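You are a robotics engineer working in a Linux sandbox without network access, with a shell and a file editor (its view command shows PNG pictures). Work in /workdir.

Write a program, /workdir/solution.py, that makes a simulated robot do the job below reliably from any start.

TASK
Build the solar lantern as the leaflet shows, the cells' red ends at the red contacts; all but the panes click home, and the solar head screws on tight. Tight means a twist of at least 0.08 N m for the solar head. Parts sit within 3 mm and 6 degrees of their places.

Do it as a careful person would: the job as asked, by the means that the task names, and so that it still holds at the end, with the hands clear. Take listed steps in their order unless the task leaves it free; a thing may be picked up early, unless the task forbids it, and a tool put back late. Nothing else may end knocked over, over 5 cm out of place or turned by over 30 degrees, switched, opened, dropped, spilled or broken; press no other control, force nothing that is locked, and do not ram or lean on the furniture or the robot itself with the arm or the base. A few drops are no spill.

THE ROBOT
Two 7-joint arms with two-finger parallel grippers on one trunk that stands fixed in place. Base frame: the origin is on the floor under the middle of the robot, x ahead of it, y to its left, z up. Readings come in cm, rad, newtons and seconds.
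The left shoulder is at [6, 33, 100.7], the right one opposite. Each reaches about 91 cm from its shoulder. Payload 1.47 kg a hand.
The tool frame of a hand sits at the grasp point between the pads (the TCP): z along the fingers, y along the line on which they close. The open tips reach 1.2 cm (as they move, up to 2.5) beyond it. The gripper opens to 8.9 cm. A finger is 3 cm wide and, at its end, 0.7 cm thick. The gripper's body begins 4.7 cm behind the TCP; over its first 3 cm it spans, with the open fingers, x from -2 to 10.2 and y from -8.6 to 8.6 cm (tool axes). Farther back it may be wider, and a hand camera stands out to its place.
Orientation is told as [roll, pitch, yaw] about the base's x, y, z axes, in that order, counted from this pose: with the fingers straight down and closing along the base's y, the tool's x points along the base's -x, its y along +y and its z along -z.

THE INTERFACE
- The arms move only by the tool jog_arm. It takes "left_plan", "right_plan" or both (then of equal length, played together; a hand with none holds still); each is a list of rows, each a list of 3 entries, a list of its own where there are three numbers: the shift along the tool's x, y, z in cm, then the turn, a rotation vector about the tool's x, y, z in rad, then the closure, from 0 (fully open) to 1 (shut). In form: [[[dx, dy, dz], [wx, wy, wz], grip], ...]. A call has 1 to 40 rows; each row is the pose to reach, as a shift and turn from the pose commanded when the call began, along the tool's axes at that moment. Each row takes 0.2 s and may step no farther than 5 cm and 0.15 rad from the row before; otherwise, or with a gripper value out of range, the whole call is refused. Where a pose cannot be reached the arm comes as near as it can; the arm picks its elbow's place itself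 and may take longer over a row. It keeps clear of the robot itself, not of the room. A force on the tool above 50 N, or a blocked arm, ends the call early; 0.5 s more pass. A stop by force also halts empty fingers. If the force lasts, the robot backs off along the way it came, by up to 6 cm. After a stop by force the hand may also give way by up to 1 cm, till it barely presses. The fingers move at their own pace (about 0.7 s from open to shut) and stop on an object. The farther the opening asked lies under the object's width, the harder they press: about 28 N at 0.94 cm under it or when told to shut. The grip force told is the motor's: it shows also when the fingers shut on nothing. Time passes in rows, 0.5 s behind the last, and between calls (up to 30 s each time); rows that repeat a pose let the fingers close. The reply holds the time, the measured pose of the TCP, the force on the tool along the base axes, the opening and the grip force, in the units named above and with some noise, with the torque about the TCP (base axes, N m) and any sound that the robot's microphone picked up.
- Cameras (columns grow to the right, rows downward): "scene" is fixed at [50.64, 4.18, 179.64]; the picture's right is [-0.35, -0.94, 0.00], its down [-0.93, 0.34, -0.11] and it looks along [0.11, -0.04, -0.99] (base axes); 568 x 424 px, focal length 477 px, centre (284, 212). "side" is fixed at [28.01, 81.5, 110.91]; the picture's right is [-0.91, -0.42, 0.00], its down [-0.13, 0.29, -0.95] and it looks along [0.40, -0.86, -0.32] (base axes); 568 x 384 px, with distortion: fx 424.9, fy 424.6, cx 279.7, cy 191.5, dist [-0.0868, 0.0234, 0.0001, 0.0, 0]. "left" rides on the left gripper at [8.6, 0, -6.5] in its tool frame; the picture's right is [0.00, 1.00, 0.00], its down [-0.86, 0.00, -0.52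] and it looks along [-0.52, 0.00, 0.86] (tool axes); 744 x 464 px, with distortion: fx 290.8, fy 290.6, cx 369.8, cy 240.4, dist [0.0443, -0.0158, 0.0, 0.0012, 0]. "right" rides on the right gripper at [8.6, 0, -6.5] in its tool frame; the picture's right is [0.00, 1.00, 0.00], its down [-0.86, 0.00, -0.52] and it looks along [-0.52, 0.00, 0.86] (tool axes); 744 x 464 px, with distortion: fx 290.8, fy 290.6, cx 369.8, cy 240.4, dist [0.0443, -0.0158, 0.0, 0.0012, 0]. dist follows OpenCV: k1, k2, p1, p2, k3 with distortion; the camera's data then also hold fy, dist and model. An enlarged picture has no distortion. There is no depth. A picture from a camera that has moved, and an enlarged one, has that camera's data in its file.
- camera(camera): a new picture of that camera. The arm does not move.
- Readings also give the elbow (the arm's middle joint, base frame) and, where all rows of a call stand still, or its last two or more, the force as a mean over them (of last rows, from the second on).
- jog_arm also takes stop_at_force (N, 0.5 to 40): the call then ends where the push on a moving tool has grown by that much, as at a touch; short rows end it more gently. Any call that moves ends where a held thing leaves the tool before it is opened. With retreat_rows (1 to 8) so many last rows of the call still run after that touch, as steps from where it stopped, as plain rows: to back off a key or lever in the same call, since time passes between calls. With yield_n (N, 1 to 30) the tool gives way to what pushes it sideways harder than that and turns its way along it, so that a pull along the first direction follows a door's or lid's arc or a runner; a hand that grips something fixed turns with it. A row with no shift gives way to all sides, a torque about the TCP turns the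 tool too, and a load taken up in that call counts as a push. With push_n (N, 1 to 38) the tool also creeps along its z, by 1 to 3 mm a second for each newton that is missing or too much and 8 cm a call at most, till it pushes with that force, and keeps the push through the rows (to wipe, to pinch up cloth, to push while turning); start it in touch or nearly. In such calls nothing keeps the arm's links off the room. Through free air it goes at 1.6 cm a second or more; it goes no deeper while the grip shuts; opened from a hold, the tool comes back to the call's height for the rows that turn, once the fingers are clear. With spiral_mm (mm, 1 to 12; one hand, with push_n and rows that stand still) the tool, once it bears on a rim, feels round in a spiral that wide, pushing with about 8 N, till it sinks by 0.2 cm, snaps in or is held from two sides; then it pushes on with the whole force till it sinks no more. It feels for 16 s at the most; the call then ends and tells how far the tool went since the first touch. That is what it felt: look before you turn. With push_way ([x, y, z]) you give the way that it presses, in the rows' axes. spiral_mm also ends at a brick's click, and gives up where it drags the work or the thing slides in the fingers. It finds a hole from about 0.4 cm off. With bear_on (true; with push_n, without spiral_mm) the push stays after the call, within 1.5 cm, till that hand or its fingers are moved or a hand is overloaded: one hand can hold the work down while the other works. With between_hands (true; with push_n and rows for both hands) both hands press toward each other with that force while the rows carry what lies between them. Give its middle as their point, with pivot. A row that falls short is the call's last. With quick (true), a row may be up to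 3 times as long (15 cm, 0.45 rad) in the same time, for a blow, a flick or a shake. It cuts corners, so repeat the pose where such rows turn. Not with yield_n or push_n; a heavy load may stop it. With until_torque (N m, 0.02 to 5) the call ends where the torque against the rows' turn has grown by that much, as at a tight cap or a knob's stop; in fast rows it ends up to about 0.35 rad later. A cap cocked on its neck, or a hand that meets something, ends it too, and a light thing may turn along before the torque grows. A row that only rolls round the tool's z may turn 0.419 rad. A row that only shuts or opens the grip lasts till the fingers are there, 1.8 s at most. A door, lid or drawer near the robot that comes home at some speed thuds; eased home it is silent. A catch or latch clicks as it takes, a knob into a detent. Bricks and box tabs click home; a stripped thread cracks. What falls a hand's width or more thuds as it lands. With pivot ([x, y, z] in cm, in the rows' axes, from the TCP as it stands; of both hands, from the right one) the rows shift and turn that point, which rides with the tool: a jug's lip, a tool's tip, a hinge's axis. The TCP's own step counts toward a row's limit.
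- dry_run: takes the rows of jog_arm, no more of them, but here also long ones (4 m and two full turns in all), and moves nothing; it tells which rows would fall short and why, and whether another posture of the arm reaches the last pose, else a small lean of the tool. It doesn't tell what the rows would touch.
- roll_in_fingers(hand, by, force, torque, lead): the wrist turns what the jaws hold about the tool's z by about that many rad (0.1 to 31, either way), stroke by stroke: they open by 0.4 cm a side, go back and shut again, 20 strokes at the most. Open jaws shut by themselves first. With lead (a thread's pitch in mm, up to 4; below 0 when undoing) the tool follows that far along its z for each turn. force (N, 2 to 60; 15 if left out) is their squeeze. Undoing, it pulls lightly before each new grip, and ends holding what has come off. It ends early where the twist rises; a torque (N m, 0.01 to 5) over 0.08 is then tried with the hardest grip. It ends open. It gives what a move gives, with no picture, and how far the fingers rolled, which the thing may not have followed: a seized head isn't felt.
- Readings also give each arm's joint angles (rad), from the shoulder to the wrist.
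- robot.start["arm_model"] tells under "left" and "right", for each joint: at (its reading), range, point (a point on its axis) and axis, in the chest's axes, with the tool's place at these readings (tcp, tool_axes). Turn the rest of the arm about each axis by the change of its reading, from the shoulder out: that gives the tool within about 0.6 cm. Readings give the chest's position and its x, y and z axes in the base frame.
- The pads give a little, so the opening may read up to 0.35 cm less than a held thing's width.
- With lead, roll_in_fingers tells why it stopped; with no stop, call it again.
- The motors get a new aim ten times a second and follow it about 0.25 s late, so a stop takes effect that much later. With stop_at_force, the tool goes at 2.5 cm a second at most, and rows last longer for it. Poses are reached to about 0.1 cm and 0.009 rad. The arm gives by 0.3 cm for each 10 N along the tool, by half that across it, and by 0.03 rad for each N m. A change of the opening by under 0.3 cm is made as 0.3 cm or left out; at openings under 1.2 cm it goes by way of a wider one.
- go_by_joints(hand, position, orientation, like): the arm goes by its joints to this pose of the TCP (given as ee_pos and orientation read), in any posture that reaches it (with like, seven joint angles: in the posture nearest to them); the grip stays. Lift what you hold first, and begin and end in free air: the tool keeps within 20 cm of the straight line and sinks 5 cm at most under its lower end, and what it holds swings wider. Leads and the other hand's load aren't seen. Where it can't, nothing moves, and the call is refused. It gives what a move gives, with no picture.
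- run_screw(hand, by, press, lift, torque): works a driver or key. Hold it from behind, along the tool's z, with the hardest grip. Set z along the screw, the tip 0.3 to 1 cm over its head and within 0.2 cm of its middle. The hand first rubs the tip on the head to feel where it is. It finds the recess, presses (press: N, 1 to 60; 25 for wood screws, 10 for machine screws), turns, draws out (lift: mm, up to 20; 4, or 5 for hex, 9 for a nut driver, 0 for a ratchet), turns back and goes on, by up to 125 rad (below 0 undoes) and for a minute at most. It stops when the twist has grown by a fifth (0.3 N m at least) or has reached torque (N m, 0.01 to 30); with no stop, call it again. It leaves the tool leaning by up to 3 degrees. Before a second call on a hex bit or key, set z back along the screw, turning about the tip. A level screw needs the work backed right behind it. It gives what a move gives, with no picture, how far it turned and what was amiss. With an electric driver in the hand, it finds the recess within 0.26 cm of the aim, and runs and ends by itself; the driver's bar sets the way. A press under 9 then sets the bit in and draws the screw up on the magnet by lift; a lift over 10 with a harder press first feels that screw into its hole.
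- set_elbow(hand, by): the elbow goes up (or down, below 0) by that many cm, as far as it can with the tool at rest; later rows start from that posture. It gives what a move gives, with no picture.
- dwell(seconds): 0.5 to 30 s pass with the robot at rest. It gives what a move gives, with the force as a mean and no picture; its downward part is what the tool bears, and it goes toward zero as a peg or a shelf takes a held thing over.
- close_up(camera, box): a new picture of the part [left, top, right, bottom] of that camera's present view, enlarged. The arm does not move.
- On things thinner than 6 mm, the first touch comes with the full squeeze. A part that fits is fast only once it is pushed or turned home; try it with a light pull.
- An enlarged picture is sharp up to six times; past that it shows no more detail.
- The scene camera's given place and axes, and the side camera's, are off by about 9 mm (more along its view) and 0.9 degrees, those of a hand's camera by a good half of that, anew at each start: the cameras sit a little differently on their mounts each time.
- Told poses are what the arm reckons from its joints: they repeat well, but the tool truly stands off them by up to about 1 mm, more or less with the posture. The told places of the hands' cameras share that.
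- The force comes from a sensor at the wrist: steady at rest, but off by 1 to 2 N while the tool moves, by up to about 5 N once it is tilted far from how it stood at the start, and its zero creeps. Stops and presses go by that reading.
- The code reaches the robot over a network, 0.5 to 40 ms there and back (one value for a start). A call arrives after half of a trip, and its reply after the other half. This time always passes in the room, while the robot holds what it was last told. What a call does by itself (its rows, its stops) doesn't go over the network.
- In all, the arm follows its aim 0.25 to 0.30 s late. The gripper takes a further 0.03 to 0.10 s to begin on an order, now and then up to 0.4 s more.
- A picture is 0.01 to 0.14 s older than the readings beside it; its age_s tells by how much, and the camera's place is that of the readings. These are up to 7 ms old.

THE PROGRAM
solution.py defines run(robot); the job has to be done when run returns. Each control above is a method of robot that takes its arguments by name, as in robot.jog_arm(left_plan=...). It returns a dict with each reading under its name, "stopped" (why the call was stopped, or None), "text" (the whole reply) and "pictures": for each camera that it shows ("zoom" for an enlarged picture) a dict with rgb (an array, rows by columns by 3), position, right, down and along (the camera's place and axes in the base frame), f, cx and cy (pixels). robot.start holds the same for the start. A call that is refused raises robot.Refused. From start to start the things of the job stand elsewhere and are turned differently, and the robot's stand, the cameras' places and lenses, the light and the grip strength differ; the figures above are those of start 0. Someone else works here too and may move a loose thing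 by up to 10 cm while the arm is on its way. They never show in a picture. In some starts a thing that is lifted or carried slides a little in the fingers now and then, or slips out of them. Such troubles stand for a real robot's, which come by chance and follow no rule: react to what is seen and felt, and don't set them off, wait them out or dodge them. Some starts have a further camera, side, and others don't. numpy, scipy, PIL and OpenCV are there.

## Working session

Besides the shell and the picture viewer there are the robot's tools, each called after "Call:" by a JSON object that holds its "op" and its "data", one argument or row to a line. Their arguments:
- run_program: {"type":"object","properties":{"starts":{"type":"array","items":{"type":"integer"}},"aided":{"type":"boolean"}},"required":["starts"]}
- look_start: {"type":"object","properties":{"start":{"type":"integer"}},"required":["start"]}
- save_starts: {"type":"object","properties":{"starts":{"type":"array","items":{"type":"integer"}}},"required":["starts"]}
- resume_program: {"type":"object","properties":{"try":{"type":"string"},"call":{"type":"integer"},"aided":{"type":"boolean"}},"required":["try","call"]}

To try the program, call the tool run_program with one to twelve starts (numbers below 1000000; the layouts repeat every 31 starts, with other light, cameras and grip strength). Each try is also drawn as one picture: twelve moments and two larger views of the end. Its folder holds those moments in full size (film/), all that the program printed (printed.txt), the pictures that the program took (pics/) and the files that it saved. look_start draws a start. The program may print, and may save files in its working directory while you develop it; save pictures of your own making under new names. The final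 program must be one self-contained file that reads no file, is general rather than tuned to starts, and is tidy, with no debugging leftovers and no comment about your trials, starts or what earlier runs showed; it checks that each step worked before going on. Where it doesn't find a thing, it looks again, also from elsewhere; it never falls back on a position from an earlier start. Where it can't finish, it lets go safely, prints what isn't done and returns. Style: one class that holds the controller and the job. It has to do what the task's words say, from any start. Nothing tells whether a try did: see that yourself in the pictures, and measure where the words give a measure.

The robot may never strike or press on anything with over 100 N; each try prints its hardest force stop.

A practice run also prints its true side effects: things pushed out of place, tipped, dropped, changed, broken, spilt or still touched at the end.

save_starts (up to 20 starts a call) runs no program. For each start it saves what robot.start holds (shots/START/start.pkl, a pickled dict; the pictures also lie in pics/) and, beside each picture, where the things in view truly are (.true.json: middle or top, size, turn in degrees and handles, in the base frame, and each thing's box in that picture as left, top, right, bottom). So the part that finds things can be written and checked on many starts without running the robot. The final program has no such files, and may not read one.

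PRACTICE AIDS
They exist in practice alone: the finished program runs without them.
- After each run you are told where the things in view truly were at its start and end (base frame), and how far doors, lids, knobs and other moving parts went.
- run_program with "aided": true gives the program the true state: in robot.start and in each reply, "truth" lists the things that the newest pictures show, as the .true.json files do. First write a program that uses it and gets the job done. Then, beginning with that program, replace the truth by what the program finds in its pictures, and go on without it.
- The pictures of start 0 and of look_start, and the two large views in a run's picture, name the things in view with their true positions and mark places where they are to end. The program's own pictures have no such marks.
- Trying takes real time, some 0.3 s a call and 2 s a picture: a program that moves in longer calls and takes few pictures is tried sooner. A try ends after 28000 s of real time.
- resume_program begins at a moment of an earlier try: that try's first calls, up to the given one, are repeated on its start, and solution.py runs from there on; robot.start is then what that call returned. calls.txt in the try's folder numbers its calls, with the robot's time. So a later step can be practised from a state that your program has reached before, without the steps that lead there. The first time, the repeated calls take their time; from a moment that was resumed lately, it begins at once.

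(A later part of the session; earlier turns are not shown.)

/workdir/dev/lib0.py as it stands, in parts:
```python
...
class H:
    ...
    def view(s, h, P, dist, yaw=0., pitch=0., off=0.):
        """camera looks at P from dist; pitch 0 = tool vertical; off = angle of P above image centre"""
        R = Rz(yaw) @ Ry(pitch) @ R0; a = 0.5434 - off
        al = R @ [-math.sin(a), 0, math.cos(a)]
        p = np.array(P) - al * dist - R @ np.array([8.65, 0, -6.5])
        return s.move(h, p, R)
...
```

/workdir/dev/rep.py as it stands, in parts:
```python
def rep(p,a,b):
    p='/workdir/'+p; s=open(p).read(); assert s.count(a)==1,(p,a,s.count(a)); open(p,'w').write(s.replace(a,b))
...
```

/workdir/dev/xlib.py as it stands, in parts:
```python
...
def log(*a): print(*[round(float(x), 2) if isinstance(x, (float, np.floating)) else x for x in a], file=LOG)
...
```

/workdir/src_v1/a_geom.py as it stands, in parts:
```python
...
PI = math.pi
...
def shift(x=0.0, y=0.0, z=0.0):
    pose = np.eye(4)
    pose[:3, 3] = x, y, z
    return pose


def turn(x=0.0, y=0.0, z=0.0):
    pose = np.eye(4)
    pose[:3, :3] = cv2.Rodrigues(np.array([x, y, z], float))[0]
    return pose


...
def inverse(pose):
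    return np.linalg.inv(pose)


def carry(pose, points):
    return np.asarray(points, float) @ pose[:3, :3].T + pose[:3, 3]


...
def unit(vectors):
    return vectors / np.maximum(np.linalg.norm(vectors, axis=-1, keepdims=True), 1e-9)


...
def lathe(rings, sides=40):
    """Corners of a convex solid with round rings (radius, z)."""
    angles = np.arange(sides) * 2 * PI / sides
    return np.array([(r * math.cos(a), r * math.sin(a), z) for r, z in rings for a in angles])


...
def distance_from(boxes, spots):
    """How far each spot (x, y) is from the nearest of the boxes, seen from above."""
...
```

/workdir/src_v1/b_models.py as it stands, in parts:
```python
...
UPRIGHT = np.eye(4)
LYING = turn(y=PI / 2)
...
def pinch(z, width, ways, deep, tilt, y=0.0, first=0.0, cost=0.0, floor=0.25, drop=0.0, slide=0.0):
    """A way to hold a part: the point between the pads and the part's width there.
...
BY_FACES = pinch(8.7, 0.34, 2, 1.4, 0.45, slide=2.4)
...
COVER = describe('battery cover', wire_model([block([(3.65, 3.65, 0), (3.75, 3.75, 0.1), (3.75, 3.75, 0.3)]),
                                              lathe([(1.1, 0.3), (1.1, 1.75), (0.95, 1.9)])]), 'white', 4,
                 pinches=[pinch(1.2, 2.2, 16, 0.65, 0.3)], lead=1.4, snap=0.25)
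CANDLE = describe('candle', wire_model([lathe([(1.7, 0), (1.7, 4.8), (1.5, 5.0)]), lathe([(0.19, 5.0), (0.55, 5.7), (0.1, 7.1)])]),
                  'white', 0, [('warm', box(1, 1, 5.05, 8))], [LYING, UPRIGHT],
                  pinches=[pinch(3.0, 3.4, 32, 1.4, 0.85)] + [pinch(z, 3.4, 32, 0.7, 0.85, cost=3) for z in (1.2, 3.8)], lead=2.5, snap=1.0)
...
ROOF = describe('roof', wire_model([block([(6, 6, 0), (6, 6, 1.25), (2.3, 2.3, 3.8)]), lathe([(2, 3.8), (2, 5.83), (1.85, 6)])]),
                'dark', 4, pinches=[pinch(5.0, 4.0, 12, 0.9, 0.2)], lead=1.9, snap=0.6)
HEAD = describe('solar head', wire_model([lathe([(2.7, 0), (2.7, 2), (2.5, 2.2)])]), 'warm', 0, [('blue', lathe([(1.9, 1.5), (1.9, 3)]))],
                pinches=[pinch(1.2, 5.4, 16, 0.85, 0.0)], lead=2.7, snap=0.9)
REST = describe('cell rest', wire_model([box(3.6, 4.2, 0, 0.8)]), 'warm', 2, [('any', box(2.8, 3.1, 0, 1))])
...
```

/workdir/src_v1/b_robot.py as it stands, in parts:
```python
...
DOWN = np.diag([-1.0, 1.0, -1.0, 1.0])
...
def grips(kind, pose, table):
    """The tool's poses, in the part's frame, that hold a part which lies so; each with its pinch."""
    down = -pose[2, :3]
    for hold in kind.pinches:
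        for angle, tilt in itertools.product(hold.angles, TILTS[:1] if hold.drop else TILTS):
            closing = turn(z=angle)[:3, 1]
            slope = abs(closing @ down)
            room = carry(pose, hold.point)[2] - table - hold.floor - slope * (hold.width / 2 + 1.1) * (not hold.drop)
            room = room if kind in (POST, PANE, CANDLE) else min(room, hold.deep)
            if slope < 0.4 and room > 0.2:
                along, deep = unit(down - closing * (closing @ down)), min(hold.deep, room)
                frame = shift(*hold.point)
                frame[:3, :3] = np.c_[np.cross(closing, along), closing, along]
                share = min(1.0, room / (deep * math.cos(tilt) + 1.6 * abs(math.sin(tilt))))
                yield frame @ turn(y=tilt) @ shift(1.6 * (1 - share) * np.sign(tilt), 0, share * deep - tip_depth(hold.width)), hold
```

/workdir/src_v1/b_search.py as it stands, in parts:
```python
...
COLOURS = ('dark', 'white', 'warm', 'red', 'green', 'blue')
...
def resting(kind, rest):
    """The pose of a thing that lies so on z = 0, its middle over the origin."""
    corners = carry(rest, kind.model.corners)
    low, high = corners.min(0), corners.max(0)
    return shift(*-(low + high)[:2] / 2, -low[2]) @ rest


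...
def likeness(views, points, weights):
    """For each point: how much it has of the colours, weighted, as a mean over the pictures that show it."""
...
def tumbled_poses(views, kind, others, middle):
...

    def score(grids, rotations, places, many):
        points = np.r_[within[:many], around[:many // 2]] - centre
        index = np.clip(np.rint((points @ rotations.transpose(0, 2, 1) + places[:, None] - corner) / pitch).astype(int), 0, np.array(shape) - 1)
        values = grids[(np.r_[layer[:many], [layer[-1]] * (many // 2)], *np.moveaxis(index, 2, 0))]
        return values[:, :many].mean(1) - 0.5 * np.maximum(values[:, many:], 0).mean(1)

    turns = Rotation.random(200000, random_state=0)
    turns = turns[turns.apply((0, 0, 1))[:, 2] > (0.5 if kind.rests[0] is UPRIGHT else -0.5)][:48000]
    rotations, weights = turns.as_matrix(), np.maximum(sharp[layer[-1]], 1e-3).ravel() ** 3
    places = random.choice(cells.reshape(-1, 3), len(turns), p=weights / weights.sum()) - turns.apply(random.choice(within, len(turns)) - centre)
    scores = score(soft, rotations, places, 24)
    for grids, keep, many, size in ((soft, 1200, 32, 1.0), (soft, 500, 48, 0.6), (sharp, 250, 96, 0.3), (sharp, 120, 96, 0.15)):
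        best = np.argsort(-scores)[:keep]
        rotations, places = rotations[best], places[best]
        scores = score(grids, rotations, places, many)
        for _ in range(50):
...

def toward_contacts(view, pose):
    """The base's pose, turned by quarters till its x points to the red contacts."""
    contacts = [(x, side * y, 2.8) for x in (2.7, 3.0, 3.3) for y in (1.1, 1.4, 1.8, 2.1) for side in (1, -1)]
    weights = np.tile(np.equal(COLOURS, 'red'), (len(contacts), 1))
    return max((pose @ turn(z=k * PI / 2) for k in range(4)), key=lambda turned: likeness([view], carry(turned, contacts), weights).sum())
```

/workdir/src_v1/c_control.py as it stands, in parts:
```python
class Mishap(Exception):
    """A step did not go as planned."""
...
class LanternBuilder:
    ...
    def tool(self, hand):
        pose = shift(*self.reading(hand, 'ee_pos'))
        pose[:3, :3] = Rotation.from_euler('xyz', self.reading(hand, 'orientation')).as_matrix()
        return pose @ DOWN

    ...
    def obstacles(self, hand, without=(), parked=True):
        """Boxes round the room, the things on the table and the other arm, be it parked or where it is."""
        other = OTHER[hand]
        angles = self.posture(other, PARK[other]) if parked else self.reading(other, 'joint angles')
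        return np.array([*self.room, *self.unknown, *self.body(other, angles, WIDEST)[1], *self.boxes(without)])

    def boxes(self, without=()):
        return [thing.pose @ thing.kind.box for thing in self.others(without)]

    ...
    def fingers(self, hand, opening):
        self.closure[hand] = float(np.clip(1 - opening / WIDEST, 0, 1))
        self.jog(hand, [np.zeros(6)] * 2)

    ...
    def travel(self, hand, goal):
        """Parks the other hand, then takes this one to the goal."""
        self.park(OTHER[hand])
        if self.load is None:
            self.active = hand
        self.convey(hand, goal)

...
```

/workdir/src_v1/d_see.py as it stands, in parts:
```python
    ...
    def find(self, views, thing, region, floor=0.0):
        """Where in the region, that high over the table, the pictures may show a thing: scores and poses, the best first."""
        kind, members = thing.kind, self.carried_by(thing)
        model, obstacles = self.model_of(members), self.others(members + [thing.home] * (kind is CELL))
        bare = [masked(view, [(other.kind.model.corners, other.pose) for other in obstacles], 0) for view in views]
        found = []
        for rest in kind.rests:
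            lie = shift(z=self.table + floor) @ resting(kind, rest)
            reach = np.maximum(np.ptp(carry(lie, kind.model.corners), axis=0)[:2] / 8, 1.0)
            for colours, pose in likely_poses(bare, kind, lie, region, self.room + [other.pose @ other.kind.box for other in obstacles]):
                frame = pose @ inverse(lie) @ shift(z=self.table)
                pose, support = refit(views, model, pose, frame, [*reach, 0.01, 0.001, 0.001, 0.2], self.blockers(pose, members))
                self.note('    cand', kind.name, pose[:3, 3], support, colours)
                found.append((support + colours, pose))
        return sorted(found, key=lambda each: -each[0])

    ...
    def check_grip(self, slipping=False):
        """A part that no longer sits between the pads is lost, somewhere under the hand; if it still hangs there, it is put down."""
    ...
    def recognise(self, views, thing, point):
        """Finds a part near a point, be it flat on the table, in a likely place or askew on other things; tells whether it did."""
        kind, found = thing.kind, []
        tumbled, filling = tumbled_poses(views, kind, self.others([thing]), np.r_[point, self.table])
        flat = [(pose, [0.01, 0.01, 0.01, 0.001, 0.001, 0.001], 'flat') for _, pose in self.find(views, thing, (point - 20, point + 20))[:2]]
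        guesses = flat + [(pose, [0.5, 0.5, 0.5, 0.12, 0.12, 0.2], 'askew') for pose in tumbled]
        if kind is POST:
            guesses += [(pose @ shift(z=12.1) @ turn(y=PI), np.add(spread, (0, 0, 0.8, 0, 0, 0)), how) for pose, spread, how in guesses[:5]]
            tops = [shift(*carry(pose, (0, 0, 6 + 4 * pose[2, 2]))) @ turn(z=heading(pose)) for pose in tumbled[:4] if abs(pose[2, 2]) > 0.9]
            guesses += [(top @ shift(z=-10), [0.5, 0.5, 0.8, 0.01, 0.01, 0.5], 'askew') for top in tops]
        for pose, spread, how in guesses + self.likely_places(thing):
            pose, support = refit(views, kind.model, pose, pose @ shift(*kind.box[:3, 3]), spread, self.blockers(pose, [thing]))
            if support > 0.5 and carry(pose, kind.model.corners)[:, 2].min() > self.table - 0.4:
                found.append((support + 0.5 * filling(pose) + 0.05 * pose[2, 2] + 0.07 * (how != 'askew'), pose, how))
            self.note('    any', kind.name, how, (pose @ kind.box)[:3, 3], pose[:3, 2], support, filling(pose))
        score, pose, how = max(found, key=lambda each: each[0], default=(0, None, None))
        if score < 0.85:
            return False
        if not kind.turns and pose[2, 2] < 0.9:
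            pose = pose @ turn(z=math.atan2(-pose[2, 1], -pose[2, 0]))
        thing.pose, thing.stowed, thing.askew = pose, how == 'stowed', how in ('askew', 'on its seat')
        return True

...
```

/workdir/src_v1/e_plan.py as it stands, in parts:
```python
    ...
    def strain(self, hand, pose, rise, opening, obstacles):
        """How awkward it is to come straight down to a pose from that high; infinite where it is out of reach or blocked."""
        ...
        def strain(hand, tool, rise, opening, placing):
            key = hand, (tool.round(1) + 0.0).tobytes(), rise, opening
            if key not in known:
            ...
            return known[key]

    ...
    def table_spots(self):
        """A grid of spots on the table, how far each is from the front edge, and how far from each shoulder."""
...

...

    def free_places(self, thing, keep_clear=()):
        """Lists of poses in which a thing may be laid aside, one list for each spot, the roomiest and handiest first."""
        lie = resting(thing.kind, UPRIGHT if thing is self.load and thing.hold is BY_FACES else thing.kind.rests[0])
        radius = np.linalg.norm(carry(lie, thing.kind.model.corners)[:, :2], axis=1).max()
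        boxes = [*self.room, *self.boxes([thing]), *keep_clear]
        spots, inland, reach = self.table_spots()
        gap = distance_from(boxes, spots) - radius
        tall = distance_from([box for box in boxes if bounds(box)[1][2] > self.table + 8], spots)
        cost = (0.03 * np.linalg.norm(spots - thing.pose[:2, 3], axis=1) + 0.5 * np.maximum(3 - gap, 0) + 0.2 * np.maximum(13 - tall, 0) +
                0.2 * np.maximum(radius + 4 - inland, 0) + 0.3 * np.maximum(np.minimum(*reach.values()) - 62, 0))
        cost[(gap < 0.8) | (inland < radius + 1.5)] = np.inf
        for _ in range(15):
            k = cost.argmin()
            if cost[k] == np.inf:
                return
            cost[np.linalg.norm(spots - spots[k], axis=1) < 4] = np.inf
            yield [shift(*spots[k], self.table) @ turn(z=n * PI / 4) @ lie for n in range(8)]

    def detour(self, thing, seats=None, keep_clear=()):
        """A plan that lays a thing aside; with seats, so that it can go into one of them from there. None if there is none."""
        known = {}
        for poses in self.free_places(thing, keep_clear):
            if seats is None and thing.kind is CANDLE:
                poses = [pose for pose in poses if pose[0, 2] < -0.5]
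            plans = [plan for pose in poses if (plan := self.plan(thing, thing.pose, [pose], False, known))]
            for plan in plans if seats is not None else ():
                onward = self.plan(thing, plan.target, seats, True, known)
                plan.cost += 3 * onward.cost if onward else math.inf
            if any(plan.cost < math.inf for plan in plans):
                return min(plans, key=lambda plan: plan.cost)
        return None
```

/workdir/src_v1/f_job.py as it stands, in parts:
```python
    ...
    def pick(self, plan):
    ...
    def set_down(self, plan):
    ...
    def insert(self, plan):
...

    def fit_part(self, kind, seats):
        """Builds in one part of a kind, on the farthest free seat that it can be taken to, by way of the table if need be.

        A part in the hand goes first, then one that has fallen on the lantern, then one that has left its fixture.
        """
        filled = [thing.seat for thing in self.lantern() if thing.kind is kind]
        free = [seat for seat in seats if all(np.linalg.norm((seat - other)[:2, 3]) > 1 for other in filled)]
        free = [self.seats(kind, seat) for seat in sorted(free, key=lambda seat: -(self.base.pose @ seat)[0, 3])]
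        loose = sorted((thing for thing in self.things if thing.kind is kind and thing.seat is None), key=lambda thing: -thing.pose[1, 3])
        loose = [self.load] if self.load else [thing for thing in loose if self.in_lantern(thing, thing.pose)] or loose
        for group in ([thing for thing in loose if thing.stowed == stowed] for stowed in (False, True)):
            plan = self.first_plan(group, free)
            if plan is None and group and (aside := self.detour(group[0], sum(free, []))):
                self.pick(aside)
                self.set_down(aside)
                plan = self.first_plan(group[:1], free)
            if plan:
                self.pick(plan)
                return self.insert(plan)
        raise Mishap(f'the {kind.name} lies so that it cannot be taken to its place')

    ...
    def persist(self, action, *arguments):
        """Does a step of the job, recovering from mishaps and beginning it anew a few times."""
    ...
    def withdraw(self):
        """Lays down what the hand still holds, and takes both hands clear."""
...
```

```bash
cd /workdir && python3 - <<'E'
import sys
sys.path.insert(0,'dev')
from rep import rep, fn
rep('src/b_models.py', """                pinches=[pinch(1.2, 5.4, 16, 0.85, 0.0)], lead=2.7, snap=0.9)""",
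 """                [UPRIGHT, LYING], pinches=[pinch(1.2, 5.4, 16, 0.85, 0.0)], lead=2.7, snap=0.9)""")
rep('src/b_robot.py', '''    """The tool's poses, in the part's frame, that hold a part which lies so; each with its pinch."""
    down = -pose[2, :3]
''', '''    """The tool's poses, in the part's frame, that hold a part which lies so; each with its pinch.

    Tilted fingers are set off to keep their lower corner from the table; for a head on its rim, the corner that will be lower once it lies flat.
    """
    down = -pose[2, :3]
    offset = -1.6 if kind is HEAD and abs(pose[2, 2]) < 0.5 else 1.6
''')
rep('src/b_robot.py', "shift(1.6 * (1 - share) * np.sign(tilt)", "shift(offset * (1 - share) * np.sign(tilt)")
rep('src/b_search.py', "> (0.5 if kind.rests[0] is UPRIGHT else -0.5)]", "> (0.5 if kind in (COVER, ROOF) else -0.5)]")
s=open('src/b_search.py').read()
s=s.replace('''def toward_contacts(''','''def toward_panel(views, pose):
    """The head's pose, turned over if its other face is more like the blue panel than the one that should be."""
    weights = 1.0 * np.equal(COLOURS, 'blue') - np.equal(COLOURS, 'warm')

    def blueness(head):
        facing = [view for view in views if unit(carry(inverse(head), view.pose[:3, 3]))[2] > 0.25]
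        return np.mean(likeness(facing, carry(head, lathe([(0.5, 2.2), (1.2, 2.2)], 8)), weights))

    turned = pose @ shift(z=2.2) @ turn(x=PI)
    return turned if blueness(turned) > blueness(pose) + 0.2 else pose


def toward_contacts(''')
open('src/b_search.py','w').write(s)
rep('src/d_see.py', "                found.append((support + colours, pose))", "                found.append((support + colours, toward_panel(views, pose) if kind is HEAD else pose))")
rep('src/d_see.py', """        if not kind.turns and pose[2, 2] < 0.9:
            pose = pose @""", """        if kind is HEAD:
            pose = toward_panel(views, pose)
        if not kind.turns and pose[2, 2] < 0.9:
            pose = pose @""")
rep('src/e_plan.py', '''    def free_places(self, thing, keep_clear=()):
        """Lists of poses in which a thing may be laid aside, one list for each spot, the roomiest and handiest first."""
        lie = resting(thing.kind, UPRIGHT if thing is self.load and thing.hold is BY_FACES else thing.kind.rests[0])
''', '''    def free_places(self, thing, rest, keep_clear=()):
        """Lists of poses in which a thing may be laid aside to rest so, one list for each spot, the roomiest and handiest first."""
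        lie = resting(thing.kind, rest)
''')
rep('src/e_plan.py', '''    def detour(self, thing, seats=None, keep_clear=()):
        """A plan that lays a thing aside; with seats, so that it can go into one of them from there. None if there is none."""
        known = {}
        for poses in self.free_places(thing, keep_clear):
            if seats is None and thing.kind is CANDLE:
                poses = [pose for pose in poses if pose[0, 2] < -0.5]
''', '''    def detour(self, thing, seats=None, keep_clear=(), rest=None):
        """A plan that lays a thing aside; with seats, so that it can go into one of them from there. None if there is none.

        Without seats, a round thing that is laid on its side gets its top toward the robot, unless it is upside down.
        """
        known = {}
        if rest is None:
            rest = UPRIGHT if thing is self.load and thing.hold is BY_FACES else thing.kind.rests[0]
        for poses in self.free_places(thing, rest, keep_clear):
            if seats is None and rest is LYING and not thing.kind.turns:
                poses = ([pose @ turn(z=k * PI / 4) for pose in poses for k in range(8)] if thing.pose[2, 2] < -0.5 else
                         [pose for pose in poses if pose[0, 2] < -0.5])
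''')
rep('src/f_job.py', '''    def fit_part(self, kind, seats):''', '''    def right_head(self, head):
        """Lays a head that has fallen over back on its open side, by way of its rim: one grip tips it by a quarter turn at most."""
        for _ in range(3):
            if head.pose[2, 2] < 0.5 and (plan := self.detour(head) or self.detour(head, rest=LYING)):
                self.pick(plan)
                self.set_down(plan)

    def fit_part(self, kind, seats):''')
rep('src/f_job.py', '''        for group in ([thing for thing in loose if''', '''        if kind is HEAD:
            self.right_head(loose[0])
        for group in ([thing for thing in loose if''')
E
cat > dev/s1.py <<'E'
def job(s):
    s.persist(s.survey); s.persist(s.feel_table)
    rng = np.random.default_rng(int(abs(s.robot.start['left_ee_pos'][0]) * 1000) + 1)
    head = next(t for t in s.things if t.kind is HEAD)
    def truth():
        o = next((o for o in s.truth if o['name'] == 'solar head'), None)
        return o and (np.array(o['centre']), o.get('tilt'))
    def upset(n):
        # tips it onto its rim, or on over
        for k in range(n):
            if k == 0:
                plan = None
                for poses in s.free_places(head, LYING):
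                    poses = [p @ turn(z=j * PI / 4) for p in poses for j in range(8)]; rng.shuffle(poses)
                    known = {}
                    plan = next((p for q in poses if (p := s.plan(head, head.pose, [q], False, known))), None)
                    if plan: break
            s.pick(plan); s.set_down(plan)
    def drop():
        plan = s.detour(head); s.pick(plan); h = plan.hand
        spots, inland, reach = s.table_spots()
        space = np.minimum(distance_from([*s.room, *s.boxes([head])], spots), inland / 1.5) - 0.3 * np.maximum(reach[h] - 58, 0) + rng.uniform(0, 2, len(spots))
        p = spots[space.argmax()]
        for _ in range(200):
            goal = shift(*p, s.table + rng.uniform(9, 14)) @ turn(z=rng.uniform(-PI, PI)) @ turn(y=rng.choice([-1, 1]) * rng.uniform(0.7, 1.3)) @ turn(z=rng.choice([0, PI])) @ DOWN
            if s.strain(h, goal, 0, 7, s.obstacles(h, [head])) < 100: break
        s.travel(h, goal); s.fingers(h, 7); s.fingers(h, 0)
        log('  MISHAP INJECT', s.tool(h)[:3, 3], 'call', s.n)
        with contextlib.suppress(Mishap): s.check_grip()
    def mend():
        if s.lost: raise Mishap('dropped')
        log('  MISHAP state', (head.pose @ HEAD.box)[:3, 3], head.pose[:3, 2], truth())
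        s.right_head(head)
        if head.pose[2, 2] < 0.99 and (plan := s.detour(head)): s.pick(plan); s.set_down(plan)
        if head.pose[2, 2] < 0.99: raise Mishap('not righted')
        log('  MISHAP none: righted', head.pose[:3, 3], truth())
    global ATTEMPTS
    ATTEMPTS = 3
    for k in range(4):
        drop(); s.persist(mend)
    s.withdraw()
E
./mk.sh dev/s1.py; cat ev.sh
```

```text
#!/bin/bash
# ev.sh RUN: events of all starts of a batch
for d in /workdir/runs/$(printf %03d $1)_start*; do echo "== ${d##*start}"; awk '/^PICK/{p=$2" "$3} /MISHAP|seek f/{sub(/MISHAP [0-9.]* /,""); print "  ["p"]" substr($0,1,130)} /spiral [a-z]* \[/{s=s" "$2} /^  touch/{t++} END{print "  touches",t,"spirals",s}' $d/log.txt | uniq | head -${N:-12}; done
```

Call:
{"op": "run_program", "data": {
  "starts": [1,2,3,4,5,6],
  "aided": true
}}

```text
start 1: the program ran to its end; ended at 286 s after 143 calls; force stops 0; side effects: none; picture: runs/045_start1/film.png
truly, at the start (base frame, cm): lantern base middle [68.5, 2.8, 75.8], turned -153.0 degrees; lantern pane middle [63.6, -23.9, 79.6], turned -7.0 degrees; lantern pane middle [63.0, -28.2, 79.6], turned -7.0 degrees; lantern pane middle [62.5, -32.6, 79.6], turned -7.0 degrees; lantern pane middle [61.9, -37.0, 79.6], turned -7.0 degrees; rechargeable cell middle [56.2, 21.7, 75.2], turned -113.0 degrees; rechargeable cell middle [60.1, 20.0, 75.2], turned -113.0 degrees; battery cover middle [53.7, 5.0, 74.9], turned 92.0 degrees; electric candle middle [70.2, -15.8, 75.7], turned -18.0 degrees; corner post middle [50.5, -12.7, 80.6], turned -94.0 degrees; corner post middle [50.2, -17.5, 80.6], turned -94.0 degrees; corner post middle [49.9, -22.3, 80.6], turned -94.0 degrees; corner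 post middle [49.6, -27.1, 80.6], turned -94.0 degrees; lantern roof middle [73.0, 23.0, 77.0], turned 71.0 degrees; solar head middle [59.0, 37.3, 75.1], turned 74.0 degrees; post holder middle [50.0, -19.9, 75.1], turned -94.0 degrees
truly, at the end (base frame, cm): lantern base middle [68.5, 2.8, 75.8], turned -153.0 degrees; lantern pane middle [63.6, -23.9, 79.6], turned -7.0 degrees; lantern pane middle [63.0, -28.2, 79.6], turned -7.0 degrees; lantern pane middle [62.5, -32.6, 79.6], turned -7.0 degrees; lantern pane middle [61.9, -37.0, 79.6], turned -7.0 degrees; rechargeable cell middle [56.2, 21.7, 75.2], turned -113.0 degrees; rechargeable cell middle [60.1, 20.0, 75.2], turned -113.0 degrees; battery cover middle [53.7, 5.0, 74.9], turned 92.0 degrees; electric candle middle [70.2, -15.8, 75.7], turned -18.0 degrees; corner post middle [50.5, -12.7, 80.6], turned -94.0 degrees; corner post middle [50.2, -17.5, 80.6], turned -94.0 degrees; corner post middle [49.9, -22.3, 80.6], turned -94.0 degrees; corner post middle [49.6, -27.1, 80.6], turned -94.0 degrees; lantern roof middle [73.0, 23.0, 77.0], turned 71.0 degrees; solar head middle [61.4, 34.8, 76.6], turned 135.0 degrees; pane holder middle [62.8, -30.2, 75.2], turned -97.0 degrees
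EXC Mishap('not righted')

start 2: the program ran to its end; ended at 182 s after 87 calls; force stops 0; side effects: none; picture: runs/045_start2/film.png
truly, at the start (base frame, cm): lantern base middle [69.4, -10.1, 75.8], turned -92.0 degrees; lantern pane middle [68.7, -31.6, 79.6], turned 34.0 degrees; lantern pane middle [71.2, -35.2, 79.6], turned 34.0 degrees; lantern pane middle [73.7, -38.8, 79.6], turned 34.0 degrees; lantern pane middle [76.2, -42.5, 79.6], turned 34.0 degrees; rechargeable cell middle [55.6, 5.4, 75.2], turned -80.0 degrees; rechargeable cell middle [59.7, 6.1, 75.2], turned -80.0 degrees; battery cover middle [56.0, -5.5, 74.9], turned 141.0 degrees; electric candle middle [83.1, -13.2, 75.7], turned 156.0 degrees; corner post middle [55.9, -28.8, 80.6], turned -88.0 degrees; corner post middle [56.1, -33.6, 80.6], turned -88.0 degrees; corner post middle [56.3, -38.4, 80.6], turned -88.0 degrees; corner post middle [56.5, -43.2, 80.6], turned -88.0 degrees; lantern roof middle [72.1, 7.6, 77.0], turned 9.0 degrees; solar head middle [60.5, 21.8, 75.1], turned 0.0 degrees; post holder middle [56.2, -36.0, 75.1], turned -88.0 degrees
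truly, at the end (base frame, cm): lantern base middle [69.4, -10.1, 75.8], turned -92.0 degrees; lantern pane middle [68.7, -31.6, 79.6], turned 34.0 degrees; lantern pane middle [71.2, -35.2, 79.6], turned 34.0 degrees; lantern pane middle [73.7, -38.8, 79.6], turned 34.0 degrees; lantern pane middle [76.2, -42.5, 79.6], turned 34.0 degrees; rechargeable cell middle [55.6, 5.4, 75.2], turned -80.0 degrees; rechargeable cell middle [59.7, 6.1, 75.2], turned -80.0 degrees; battery cover middle [56.0, -5.5, 74.9], turned 141.0 degrees; electric candle middle [83.1, -13.2, 75.7], turned 156.0 degrees; corner post middle [55.9, -28.8, 80.6], turned -88.0 degrees; corner post middle [56.1, -33.6, 80.6], turned -88.0 degrees; corner post middle [56.3, -38.4, 80.6], turned -88.0 degrees; corner post middle [56.5, -43.2, 80.6], turned -88.0 degrees; lantern roof middle [72.1, 7.6, 77.0], turned 9.0 degrees; solar head middle [67.0, 22.0, 76.7], turned -180.0 degrees; pane holder middle [72.3, -36.9, 75.2], turned -56.0 degrees
EXC Mishap('not righted')

start 3: the program ran to its end; ended at 131 s after 64 calls; force stops 0; side effects: none; picture: runs/045_start3/film.png
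truly, at the start (base frame, cm): lantern base middle [71.9, -3.4, 75.8], turned -128.0 degrees; lantern pane middle [72.2, -23.3, 79.6], turned -15.0 degrees; lantern pane middle [71.0, -27.5, 79.6], turned -15.0 degrees; lantern pane middle [69.9, -31.8, 79.6], turned -15.0 degrees; lantern pane middle [68.8, -36.0, 79.6], turned -15.0 degrees; rechargeable cell middle [52.6, 14.5, 75.2], turned -76.0 degrees; rechargeable cell middle [56.7, 15.5, 75.2], turned -76.0 degrees; battery cover middle [54.3, 4.5, 74.9], turned -93.0 degrees; electric candle middle [56.9, -9.1, 75.7], turned -99.0 degrees; corner post middle [51.4, -22.5, 80.6], turned -84.0 degrees; corner post middle [51.9, -27.3, 80.6], turned -84.0 degrees; corner post middle [52.4, -32.1, 80.6], turned -84.0 degrees; corner post middle [52.9, -36.8, 80.6], turned -84.0 degrees; lantern roof middle [71.6, 14.7, 77.0], turned 19.0 degrees; solar head middle [60.5, 35.0, 75.1], turned 47.0 degrees; post holder middle [52.1, -29.7, 75.1], turned -84.0 degrees
truly, at the end (base frame, cm): lantern base middle [71.9, -3.4, 75.8], turned -128.0 degrees; lantern pane middle [72.2, -23.3, 79.6], turned -15.0 degrees; lantern pane middle [71.0, -27.5, 79.6], turned -15.0 degrees; lantern pane middle [69.9, -31.8, 79.6], turned -15.0 degrees; lantern pane middle [68.8, -36.0, 79.6], turned -15.0 degrees; rechargeable cell middle [52.6, 14.5, 75.2], turned -76.0 degrees; rechargeable cell middle [56.7, 15.5, 75.2], turned -76.0 degrees; battery cover middle [54.3, 4.5, 74.9], turned -93.0 degrees; electric candle middle [56.9, -9.1, 75.7], turned -99.0 degrees; corner post middle [51.4, -22.5, 80.6], turned -84.0 degrees; corner post middle [51.9, -27.3, 80.6], turned -84.0 degrees; corner post middle [52.4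, -32.1, 80.6], turned -84.0 degrees; corner post middle [52.9, -36.8, 80.6], turned -84.0 degrees; lantern roof middle [71.6, 14.7, 77.0], turned 19.0 degrees; solar head middle [71.0, 35.3, 75.1], turned -43.0 degrees; cell rest middle [54.6, 15.0, 74.4], turned -76.0 degrees
EXC Mishap('the solar head is not where it was')

start 4: the program ran to its end; ended at 242 s after 110 calls; force stops 0; side effects: none; picture: runs/045_start4/film.png
truly, at the start (base frame, cm): lantern base middle [65.9, 5.1, 75.8], turned -136.0 degrees; lantern pane middle [64.5, -15.8, 79.6], turned -1.0 degrees; lantern pane middle [64.4, -20.2, 79.6], turned -1.0 degrees; lantern pane middle [64.3, -24.6, 79.6], turned -1.0 degrees; lantern pane middle [64.2, -29.0, 79.6], turned -1.0 degrees; rechargeable cell middle [44.9, 12.6, 75.2], turned -88.0 degrees; rechargeable cell middle [49.1, 12.7, 75.2], turned -88.0 degrees; battery cover middle [46.4, -5.9, 74.9], turned -20.0 degrees; electric candle middle [47.2, 24.1, 75.7], turned -116.0 degrees; corner post middle [53.9, -26.5, 80.6], turned -98.0 degrees; corner post middle [53.3, -31.3, 80.6], turned -98.0 degrees; corner post middle [52.6, -36.1, 80.6], turned -98.0 degrees; corner post middle [52.0, -40.8, 80.6], turned -98.0 degrees; lantern roof middle [61.6, 22.9, 77.0], turned 95.0 degrees; solar head middle [49.2, 35.8, 75.1], turned -165.0 degrees; post holder middle [52.9, -33.7, 75.1], turned -98.0 degrees
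truly, at the end (base frame, cm): lantern base middle [65.9, 5.1, 75.8], turned -136.0 degrees; lantern pane middle [64.5, -15.8, 79.6], turned -1.0 degrees; lantern pane middle [64.4, -20.2, 79.6], turned -1.0 degrees; lantern pane middle [64.3, -24.6, 79.6], turned -1.0 degrees; lantern pane middle [64.2, -29.0, 79.6], turned -1.0 degrees; rechargeable cell middle [44.9, 12.6, 75.2], turned -88.0 degrees; rechargeable cell middle [49.1, 12.7, 75.2], turned -88.0 degrees; battery cover middle [46.4, -5.9, 74.9], turned -20.0 degrees; electric candle middle [47.2, 24.1, 75.7], turned -116.0 degrees; corner post middle [53.9, -26.5, 80.6], turned -98.0 degrees; corner post middle [53.3, -31.3, 80.6], turned -98.0 degrees; corner post middle [52.6, -36.1, 80.6], turned -98.0 degrees; corner post middle [52.0, -40.8, 80.6], turned -98.0 degrees; lantern roof middle [61.6, 22.9, 77.0], turned 95.0 degrees; solar head middle [53.8, 39.8, 76.7], turned 90.0 degrees; pane holder middle [64.4, -22.2, 75.2], turned -91.0 degrees
EXC Mishap('not righted')

start 5: the program ran to its end; ended at 306 s after 149 calls; force stops 0; side effects: none; picture: runs/045_start5/film.png
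truly, at the start (base frame, cm): lantern base middle [73.0, -7.4, 75.8], turned -119.0 degrees; lantern pane middle [71.2, -21.2, 79.6], turned -10.0 degrees; lantern pane middle [70.5, -25.5, 79.6], turned -10.0 degrees; lantern pane middle [69.7, -29.8, 79.6], turned -10.0 degrees; lantern pane middle [68.9, -34.2, 79.6], turned -10.0 degrees; rechargeable cell middle [57.5, 14.1, 75.2], turned -88.0 degrees; rechargeable cell middle [61.7, 14.2, 75.2], turned -88.0 degrees; battery cover middle [57.5, 1.2, 74.9], turned 33.0 degrees; electric candle middle [78.4, 8.8, 75.7], turned -25.0 degrees; corner post middle [57.3, -17.9, 80.6], turned -90.0 degrees; corner post middle [57.3, -22.7, 80.6], turned -90.0 degrees; corner post middle [57.3, -27.5, 80.6], turned -90.0 degrees; corner post middle [57.3, -32.3, 80.6], turned -90.0 degrees; lantern roof middle [75.5, 25.4, 77.0], turned -13.0 degrees; solar head middle [63.8, 24.3, 75.1], turned 177.0 degrees; post holder middle [57.3, -25.1, 75.1], turned -90.0 degrees
truly, at the end (base frame, cm): lantern base middle [73.0, -7.4, 75.8], turned -119.0 degrees; lantern pane middle [71.2, -21.2, 79.6], turned -10.0 degrees; lantern pane middle [70.5, -25.5, 79.6], turned -10.0 degrees; lantern pane middle [69.7, -29.8, 79.6], turned -10.0 degrees; lantern pane middle [68.9, -34.2, 79.6], turned -10.0 degrees; rechargeable cell middle [57.5, 14.1, 75.2], turned -88.0 degrees; rechargeable cell middle [61.7, 14.2, 75.2], turned -88.0 degrees; battery cover middle [57.5, 1.2, 74.9], turned 33.0 degrees; electric candle middle [78.4, 8.8, 75.7], turned -25.0 degrees; corner post middle [57.3, -17.9, 80.6], turned -90.0 degrees; corner post middle [57.3, -22.7, 80.6], turned -90.0 degrees; corner post middle [57.3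, -27.5, 80.6], turned -90.0 degrees; corner post middle [57.3, -32.3, 80.6], turned -90.0 degrees; lantern roof middle [75.5, 25.4, 77.0], turned -13.0 degrees; solar head middle [65.3, 39.7, 76.7], turned -45.0 degrees; cell rest middle [59.6, 14.1, 74.4], turned -88.0 degrees
EXC Mishap('not righted')

start 6: the program ran to its end; ended at 316 s after 160 calls; force stops 0; side effects: none; picture: runs/045_start6/film.png
truly, at the start (base frame, cm): lantern base middle [65.2, -7.7, 75.8], turned -4.0 degrees; lantern pane middle [66.2, -22.9, 79.6], turned 11.0 degrees; lantern pane middle [67.1, -27.2, 79.6], turned 11.0 degrees; lantern pane middle [67.9, -31.5, 79.6], turned 11.0 degrees; lantern pane middle [68.8, -35.8, 79.6], turned 11.0 degrees; rechargeable cell middle [50.3, 18.8, 75.2], turned -85.0 degrees; rechargeable cell middle [54.5, 19.1, 75.2], turned -85.0 degrees; battery cover middle [47.0, 5.0, 74.9], turned -77.0 degrees; electric candle middle [65.7, 14.2, 75.7], turned -95.0 degrees; corner post middle [46.3, -19.5, 80.6], turned -74.0 degrees; corner post middle [47.6, -24.1, 80.6], turned -74.0 degrees; corner post middle [49.0, -28.7, 80.6], turned -74.0 degrees; corner post middle [50.3, -33.4, 80.6], turned -74.0 degrees; lantern roof middle [68.2, 29.9, 77.0], turned 73.0 degrees; solar head middle [49.2, 31.8, 75.1], turned 111.0 degrees; post holder middle [48.3, -26.4, 75.1], turned -74.0 degrees
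truly, at the end (base frame, cm): lantern base middle [65.2, -7.7, 75.8], turned -4.0 degrees; lantern pane middle [66.2, -22.9, 79.6], turned 11.0 degrees; lantern pane middle [67.1, -27.2, 79.6], turned 11.0 degrees; lantern pane middle [67.9, -31.5, 79.6], turned 11.0 degrees; lantern pane middle [68.8, -35.8, 79.6], turned 11.0 degrees; rechargeable cell middle [50.3, 18.8, 75.2], turned -85.0 degrees; rechargeable cell middle [54.5, 19.1, 75.2], turned -85.0 degrees; battery cover middle [47.0, 5.0, 74.9], turned -77.0 degrees; electric candle middle [65.7, 14.2, 75.7], turned -95.0 degrees; corner post middle [46.3, -19.5, 80.6], turned -74.0 degrees; corner post middle [47.6, -24.1, 80.6], turned -74.0 degrees; corner post middle [49.0, -28.7, 80.6], turned -74.0 degrees; corner post middle [50.3, -33.4, 80.6], turned -74.0 degrees; lantern roof middle [68.2, 29.9, 77.0], turned 73.0 degrees; solar head middle [47.8, 38.1, 75.1], turned 110.0 degrees; post holder middle [48.3, -26.4, 75.1], turned -74.0 degrees
```

```bash
cd /workdir && N=30 ./ev.sh 45; grep -h "any solar" runs/045_start2/log.txt | head -14
```

```text
== 1
  [solar head]  MISHAP INJECT [61.05 38.   85.31] call 52
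  [solar head]  dropped
  [solar head]  seek found [57.95 41.09 75.04] [-0. -0. -1.]  ('solar head', array([58. , 41.1, 75.1]))
  [solar head]  MISHAP state [57.95 41.09 75.04] [-0. -0. -1.] (array([58. , 41.1, 75.1]), 180)
  [solar head]  MISHAP none: righted [57.01 38.95 74.11] (array([57.1, 38.9, 75.1]), 0)
  [solar head]  MISHAP INJECT [62.09 40.02 85.05] call 109
  [solar head]  dropped
  [solar head]  seek found [61.1  34.95 75.04] [-0. -0. -1.]  ('solar head', array([61.2, 35.1, 75.1]))
  [solar head]  MISHAP state [61.1  34.95 75.04] [-0. -0. -1.] (array([61.2, 35.1, 75.1]), 180)
  [solar head]  not righted
  [solar head]  MISHAP state [61.32 34.71 76.49] [0.71 0.71 0.  ] (array([61.4, 34.8, 76.6]), 90)
  [solar head]  not righted
  touches  spirals 
== 2
  [solar head]  MISHAP INJECT [71.93 28.98 84.07] call 49
  [solar head]  dropped
  [solar head]  seek found [67.6  20.77 75.08] [-0. -0. -1.]  ('solar head', array([67.7, 20.9, 75.1]))
  [solar head]  MISHAP state [67.6  20.77 75.08] [-0. -0. -1.] (array([67.7, 20.9, 75.1]), 180)
  [solar head]  not righted
  [solar head]  MISHAP state [66.92 21.99 76.67] [ 0.01 -1.    0.  ] (array([67. , 22. , 76.7]), 90)
  [solar head]  not righted
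  touches  spirals 
== 3
  [solar head]  MISHAP INJECT [68.   37.04 86.25] call 52
  [solar head]  dropped
  [solar head]  seek found [67.85 30.53 75.07] [ 0. -0.  1.]  ('solar head', array([67.8, 30.6, 75.1]))
  [solar head]  MISHAP state [67.85 30.53 75.07] [ 0. -0.  1.] (array([67.8, 30.6, 75.1]), 0)
  [solar head]  MISHAP none: righted [67.85 30.53 73.97] (array([67.8, 30.6, 75.1]), 0)
  touches  spirals 
== 4
  [solar head]  MISHAP INJECT [56.95 40.   85.5 ] call 55
  [solar head]  dropped
  [solar head]  seek found [52.46 37.14 75.1 ] [0. 0. 1.]  ('solar head', array([52.4, 37.2, 75.1]))
  [solar head]  MISHAP state [52.46 37.14 75.1 ] [0. 0. 1.] (array([52.4, 37.2, 75.1]), 0)
  [solar head]  MISHAP none: righted [52.46 37.14 74.  ] (array([52.4, 37.2, 75.1]), 0)
  [solar head]  MISHAP INJECT [56.97 39.99 85.75] call 76
  [solar head]  dropped
  [solar head]  seek found [54.03 42.25 75.11] [ 0.  0. -1.]  ('solar head', array([54. , 42.2, 75.1]))
  [solar head]  MISHAP state [54.03 42.25 75.11] [ 0.  0. -1.] (array([54. , 42.2, 75.1]), 180)
  [solar head]  not righted
  [solar head]  MISHAP state [53.9  39.93 76.55] [-1.   -0.01  0.  ] (array([53.8, 39.8, 76.7]), 90)
  [solar head]  not righted
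  touches  spirals 
== 5
  [solar head]  MISHAP INJECT [63.91 39.99 85.05] call 53
  [solar head]  dropped
  [solar head]  seek found [60.18 37.16 75.07] [-0. -0. -1.]  ('solar head', array([60.2, 37.2, 75.1]))
  [solar head]  MISHAP state [60.18 37.16 75.07] [-0. -0. -1.] (array([60.2, 37.2, 75.1]), 180)
  [solar head]  MISHAP none: righted [59.98 35.98 74.05] (array([59.9, 36. , 75.1]), 0)
  [solar head]  MISHAP INJECT [62.98 40.02 85.5 ] call 111
  [solar head]  dropped
  [solar head]  seek found [60.42 46.62 75.05] [ 0.   -0.01 -1.  ]  ('solar head', array([60.4, 46.6, 75.1]))
  [solar head]  MISHAP state [60.42 46.62 75.05] [ 0.   -0.01 -1.  ] (array([60.4, 46.6, 75.1]), 180)
  [solar head]  the solar head is not where it was
  [solar head]  seek found [65.18 49.61 75.07] [ 0.  0. -1.]  ('solar head', array([65.1, 49.6, 75.1]))
  [solar head]  MISHAP state [65.18 49.61 75.07] [ 0.  0. -1.] (array([65.1, 49.6, 75.1]), 180)
  [solar head]  not righted
  touches  spirals 
== 6
  [solar head]  MISHAP INJECT [55.01 40.04 85.74] call 52
  [solar head]  dropped
  [solar head]  seek found [50.33 42.7  75.05] [-0.  0. -1.]  ('solar head', array([50.3, 42.6, 75.1]))
  [solar head]  MISHAP state [50.33 42.7  75.05] [-0.  0. -1.] (array([50.3, 42.6, 75.1]), 180)
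  [solar head]  MISHAP none: righted [49.98 38.96 74.13] (array([49.9, 38.8, 75.1]), 0)
  [solar head]  MISHAP INJECT [54.03 37.98 86.17] call 109
  [solar head]  dropped
  [solar head]  seek found [54.13 42.46 74.91] [-0.01  0.02  1.  ]  ('solar head', array([54.1, 42.4, 75.1]))
  [solar head]  MISHAP state [54.13 42.46 74.91] [-0.01  0.02  1.  ] (array([54.1, 42.4, 75.1]), 0)
  [solar head]  MISHAP none: righted [54.15 42.44 73.81] (array([54.1, 42.4, 75.1]), 0)
  [solar head]  MISHAP INJECT [54.02 39.98 85.46] call 130
  [solar head]  dropped
  [solar head]  seek found [51.79 43.65 75.  ] [-0.03  0.03  1.  ]  ('solar head', array([51.8, 43.6, 75.1]))
  [solar head]  MISHAP state [51.79 43.65 75.  ] [-0.03  0.03  1.  ] (array([51.8, 43.6, 75.1]), 0)
  [solar head]  MISHAP none: righted [51.82 43.62 73.9 ] (array([51.8, 43.6, 75.1]), 0)
  [solar head]  MISHAP INJECT [54.   38.99 83.61] call 151
  [solar head]  dropped
  [solar head]  seek found [47.77 38.15 75.03] [-0.  0.  1.]  ('solar head', array([47.8, 38.1, 75.1]))
  [solar head]  MISHAP state [47.77 38.15 75.03] [-0.  0.  1.] (array([47.8, 38.1, 75.1]), 0)
  [solar head]  MISHAP none: righted [47.77 38.15 73.93] (array([47.8, 38.1, 75.1]), 0)
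  touches  spirals 
      any solar head flat [68.05 21.72 76.67] [-0.94  0.34  0.  ] 0.26 0.58
      any solar head flat [67.6  20.77 75.08] [-0. -0. -1.] 0.98 0.83
      any solar head askew [67.61 20.81 75.04] [-0.01  0.01 -1.  ] 0.98 0.84
      any solar head askew [67.62 20.81 75.04] [-0.01  0.   -1.  ] 0.98 0.83
      any solar head askew [67.62 20.8  75.04] [-0. -0. -1.] 0.98 0.84
      any solar head askew [67.61 20.81 75.04] [-0.01  0.01 -1.  ] 0.98 0.83
      any solar head askew [67.62 20.84 75.14] [-0.36 -0.25 -0.9 ] 0.84 0.78
      any solar head askew [67.72 20.82 75.37] [ 0.48 -0.58  0.66] 0.56 0.67
      any solar head askew [67.68 20.8  75.08] [ 0.05 -0.01 -1.  ] 0.97 0.83
      any solar head askew [67.56 20.6  76.25] [-0.61 -0.71  0.36] 0.35 0.78
```

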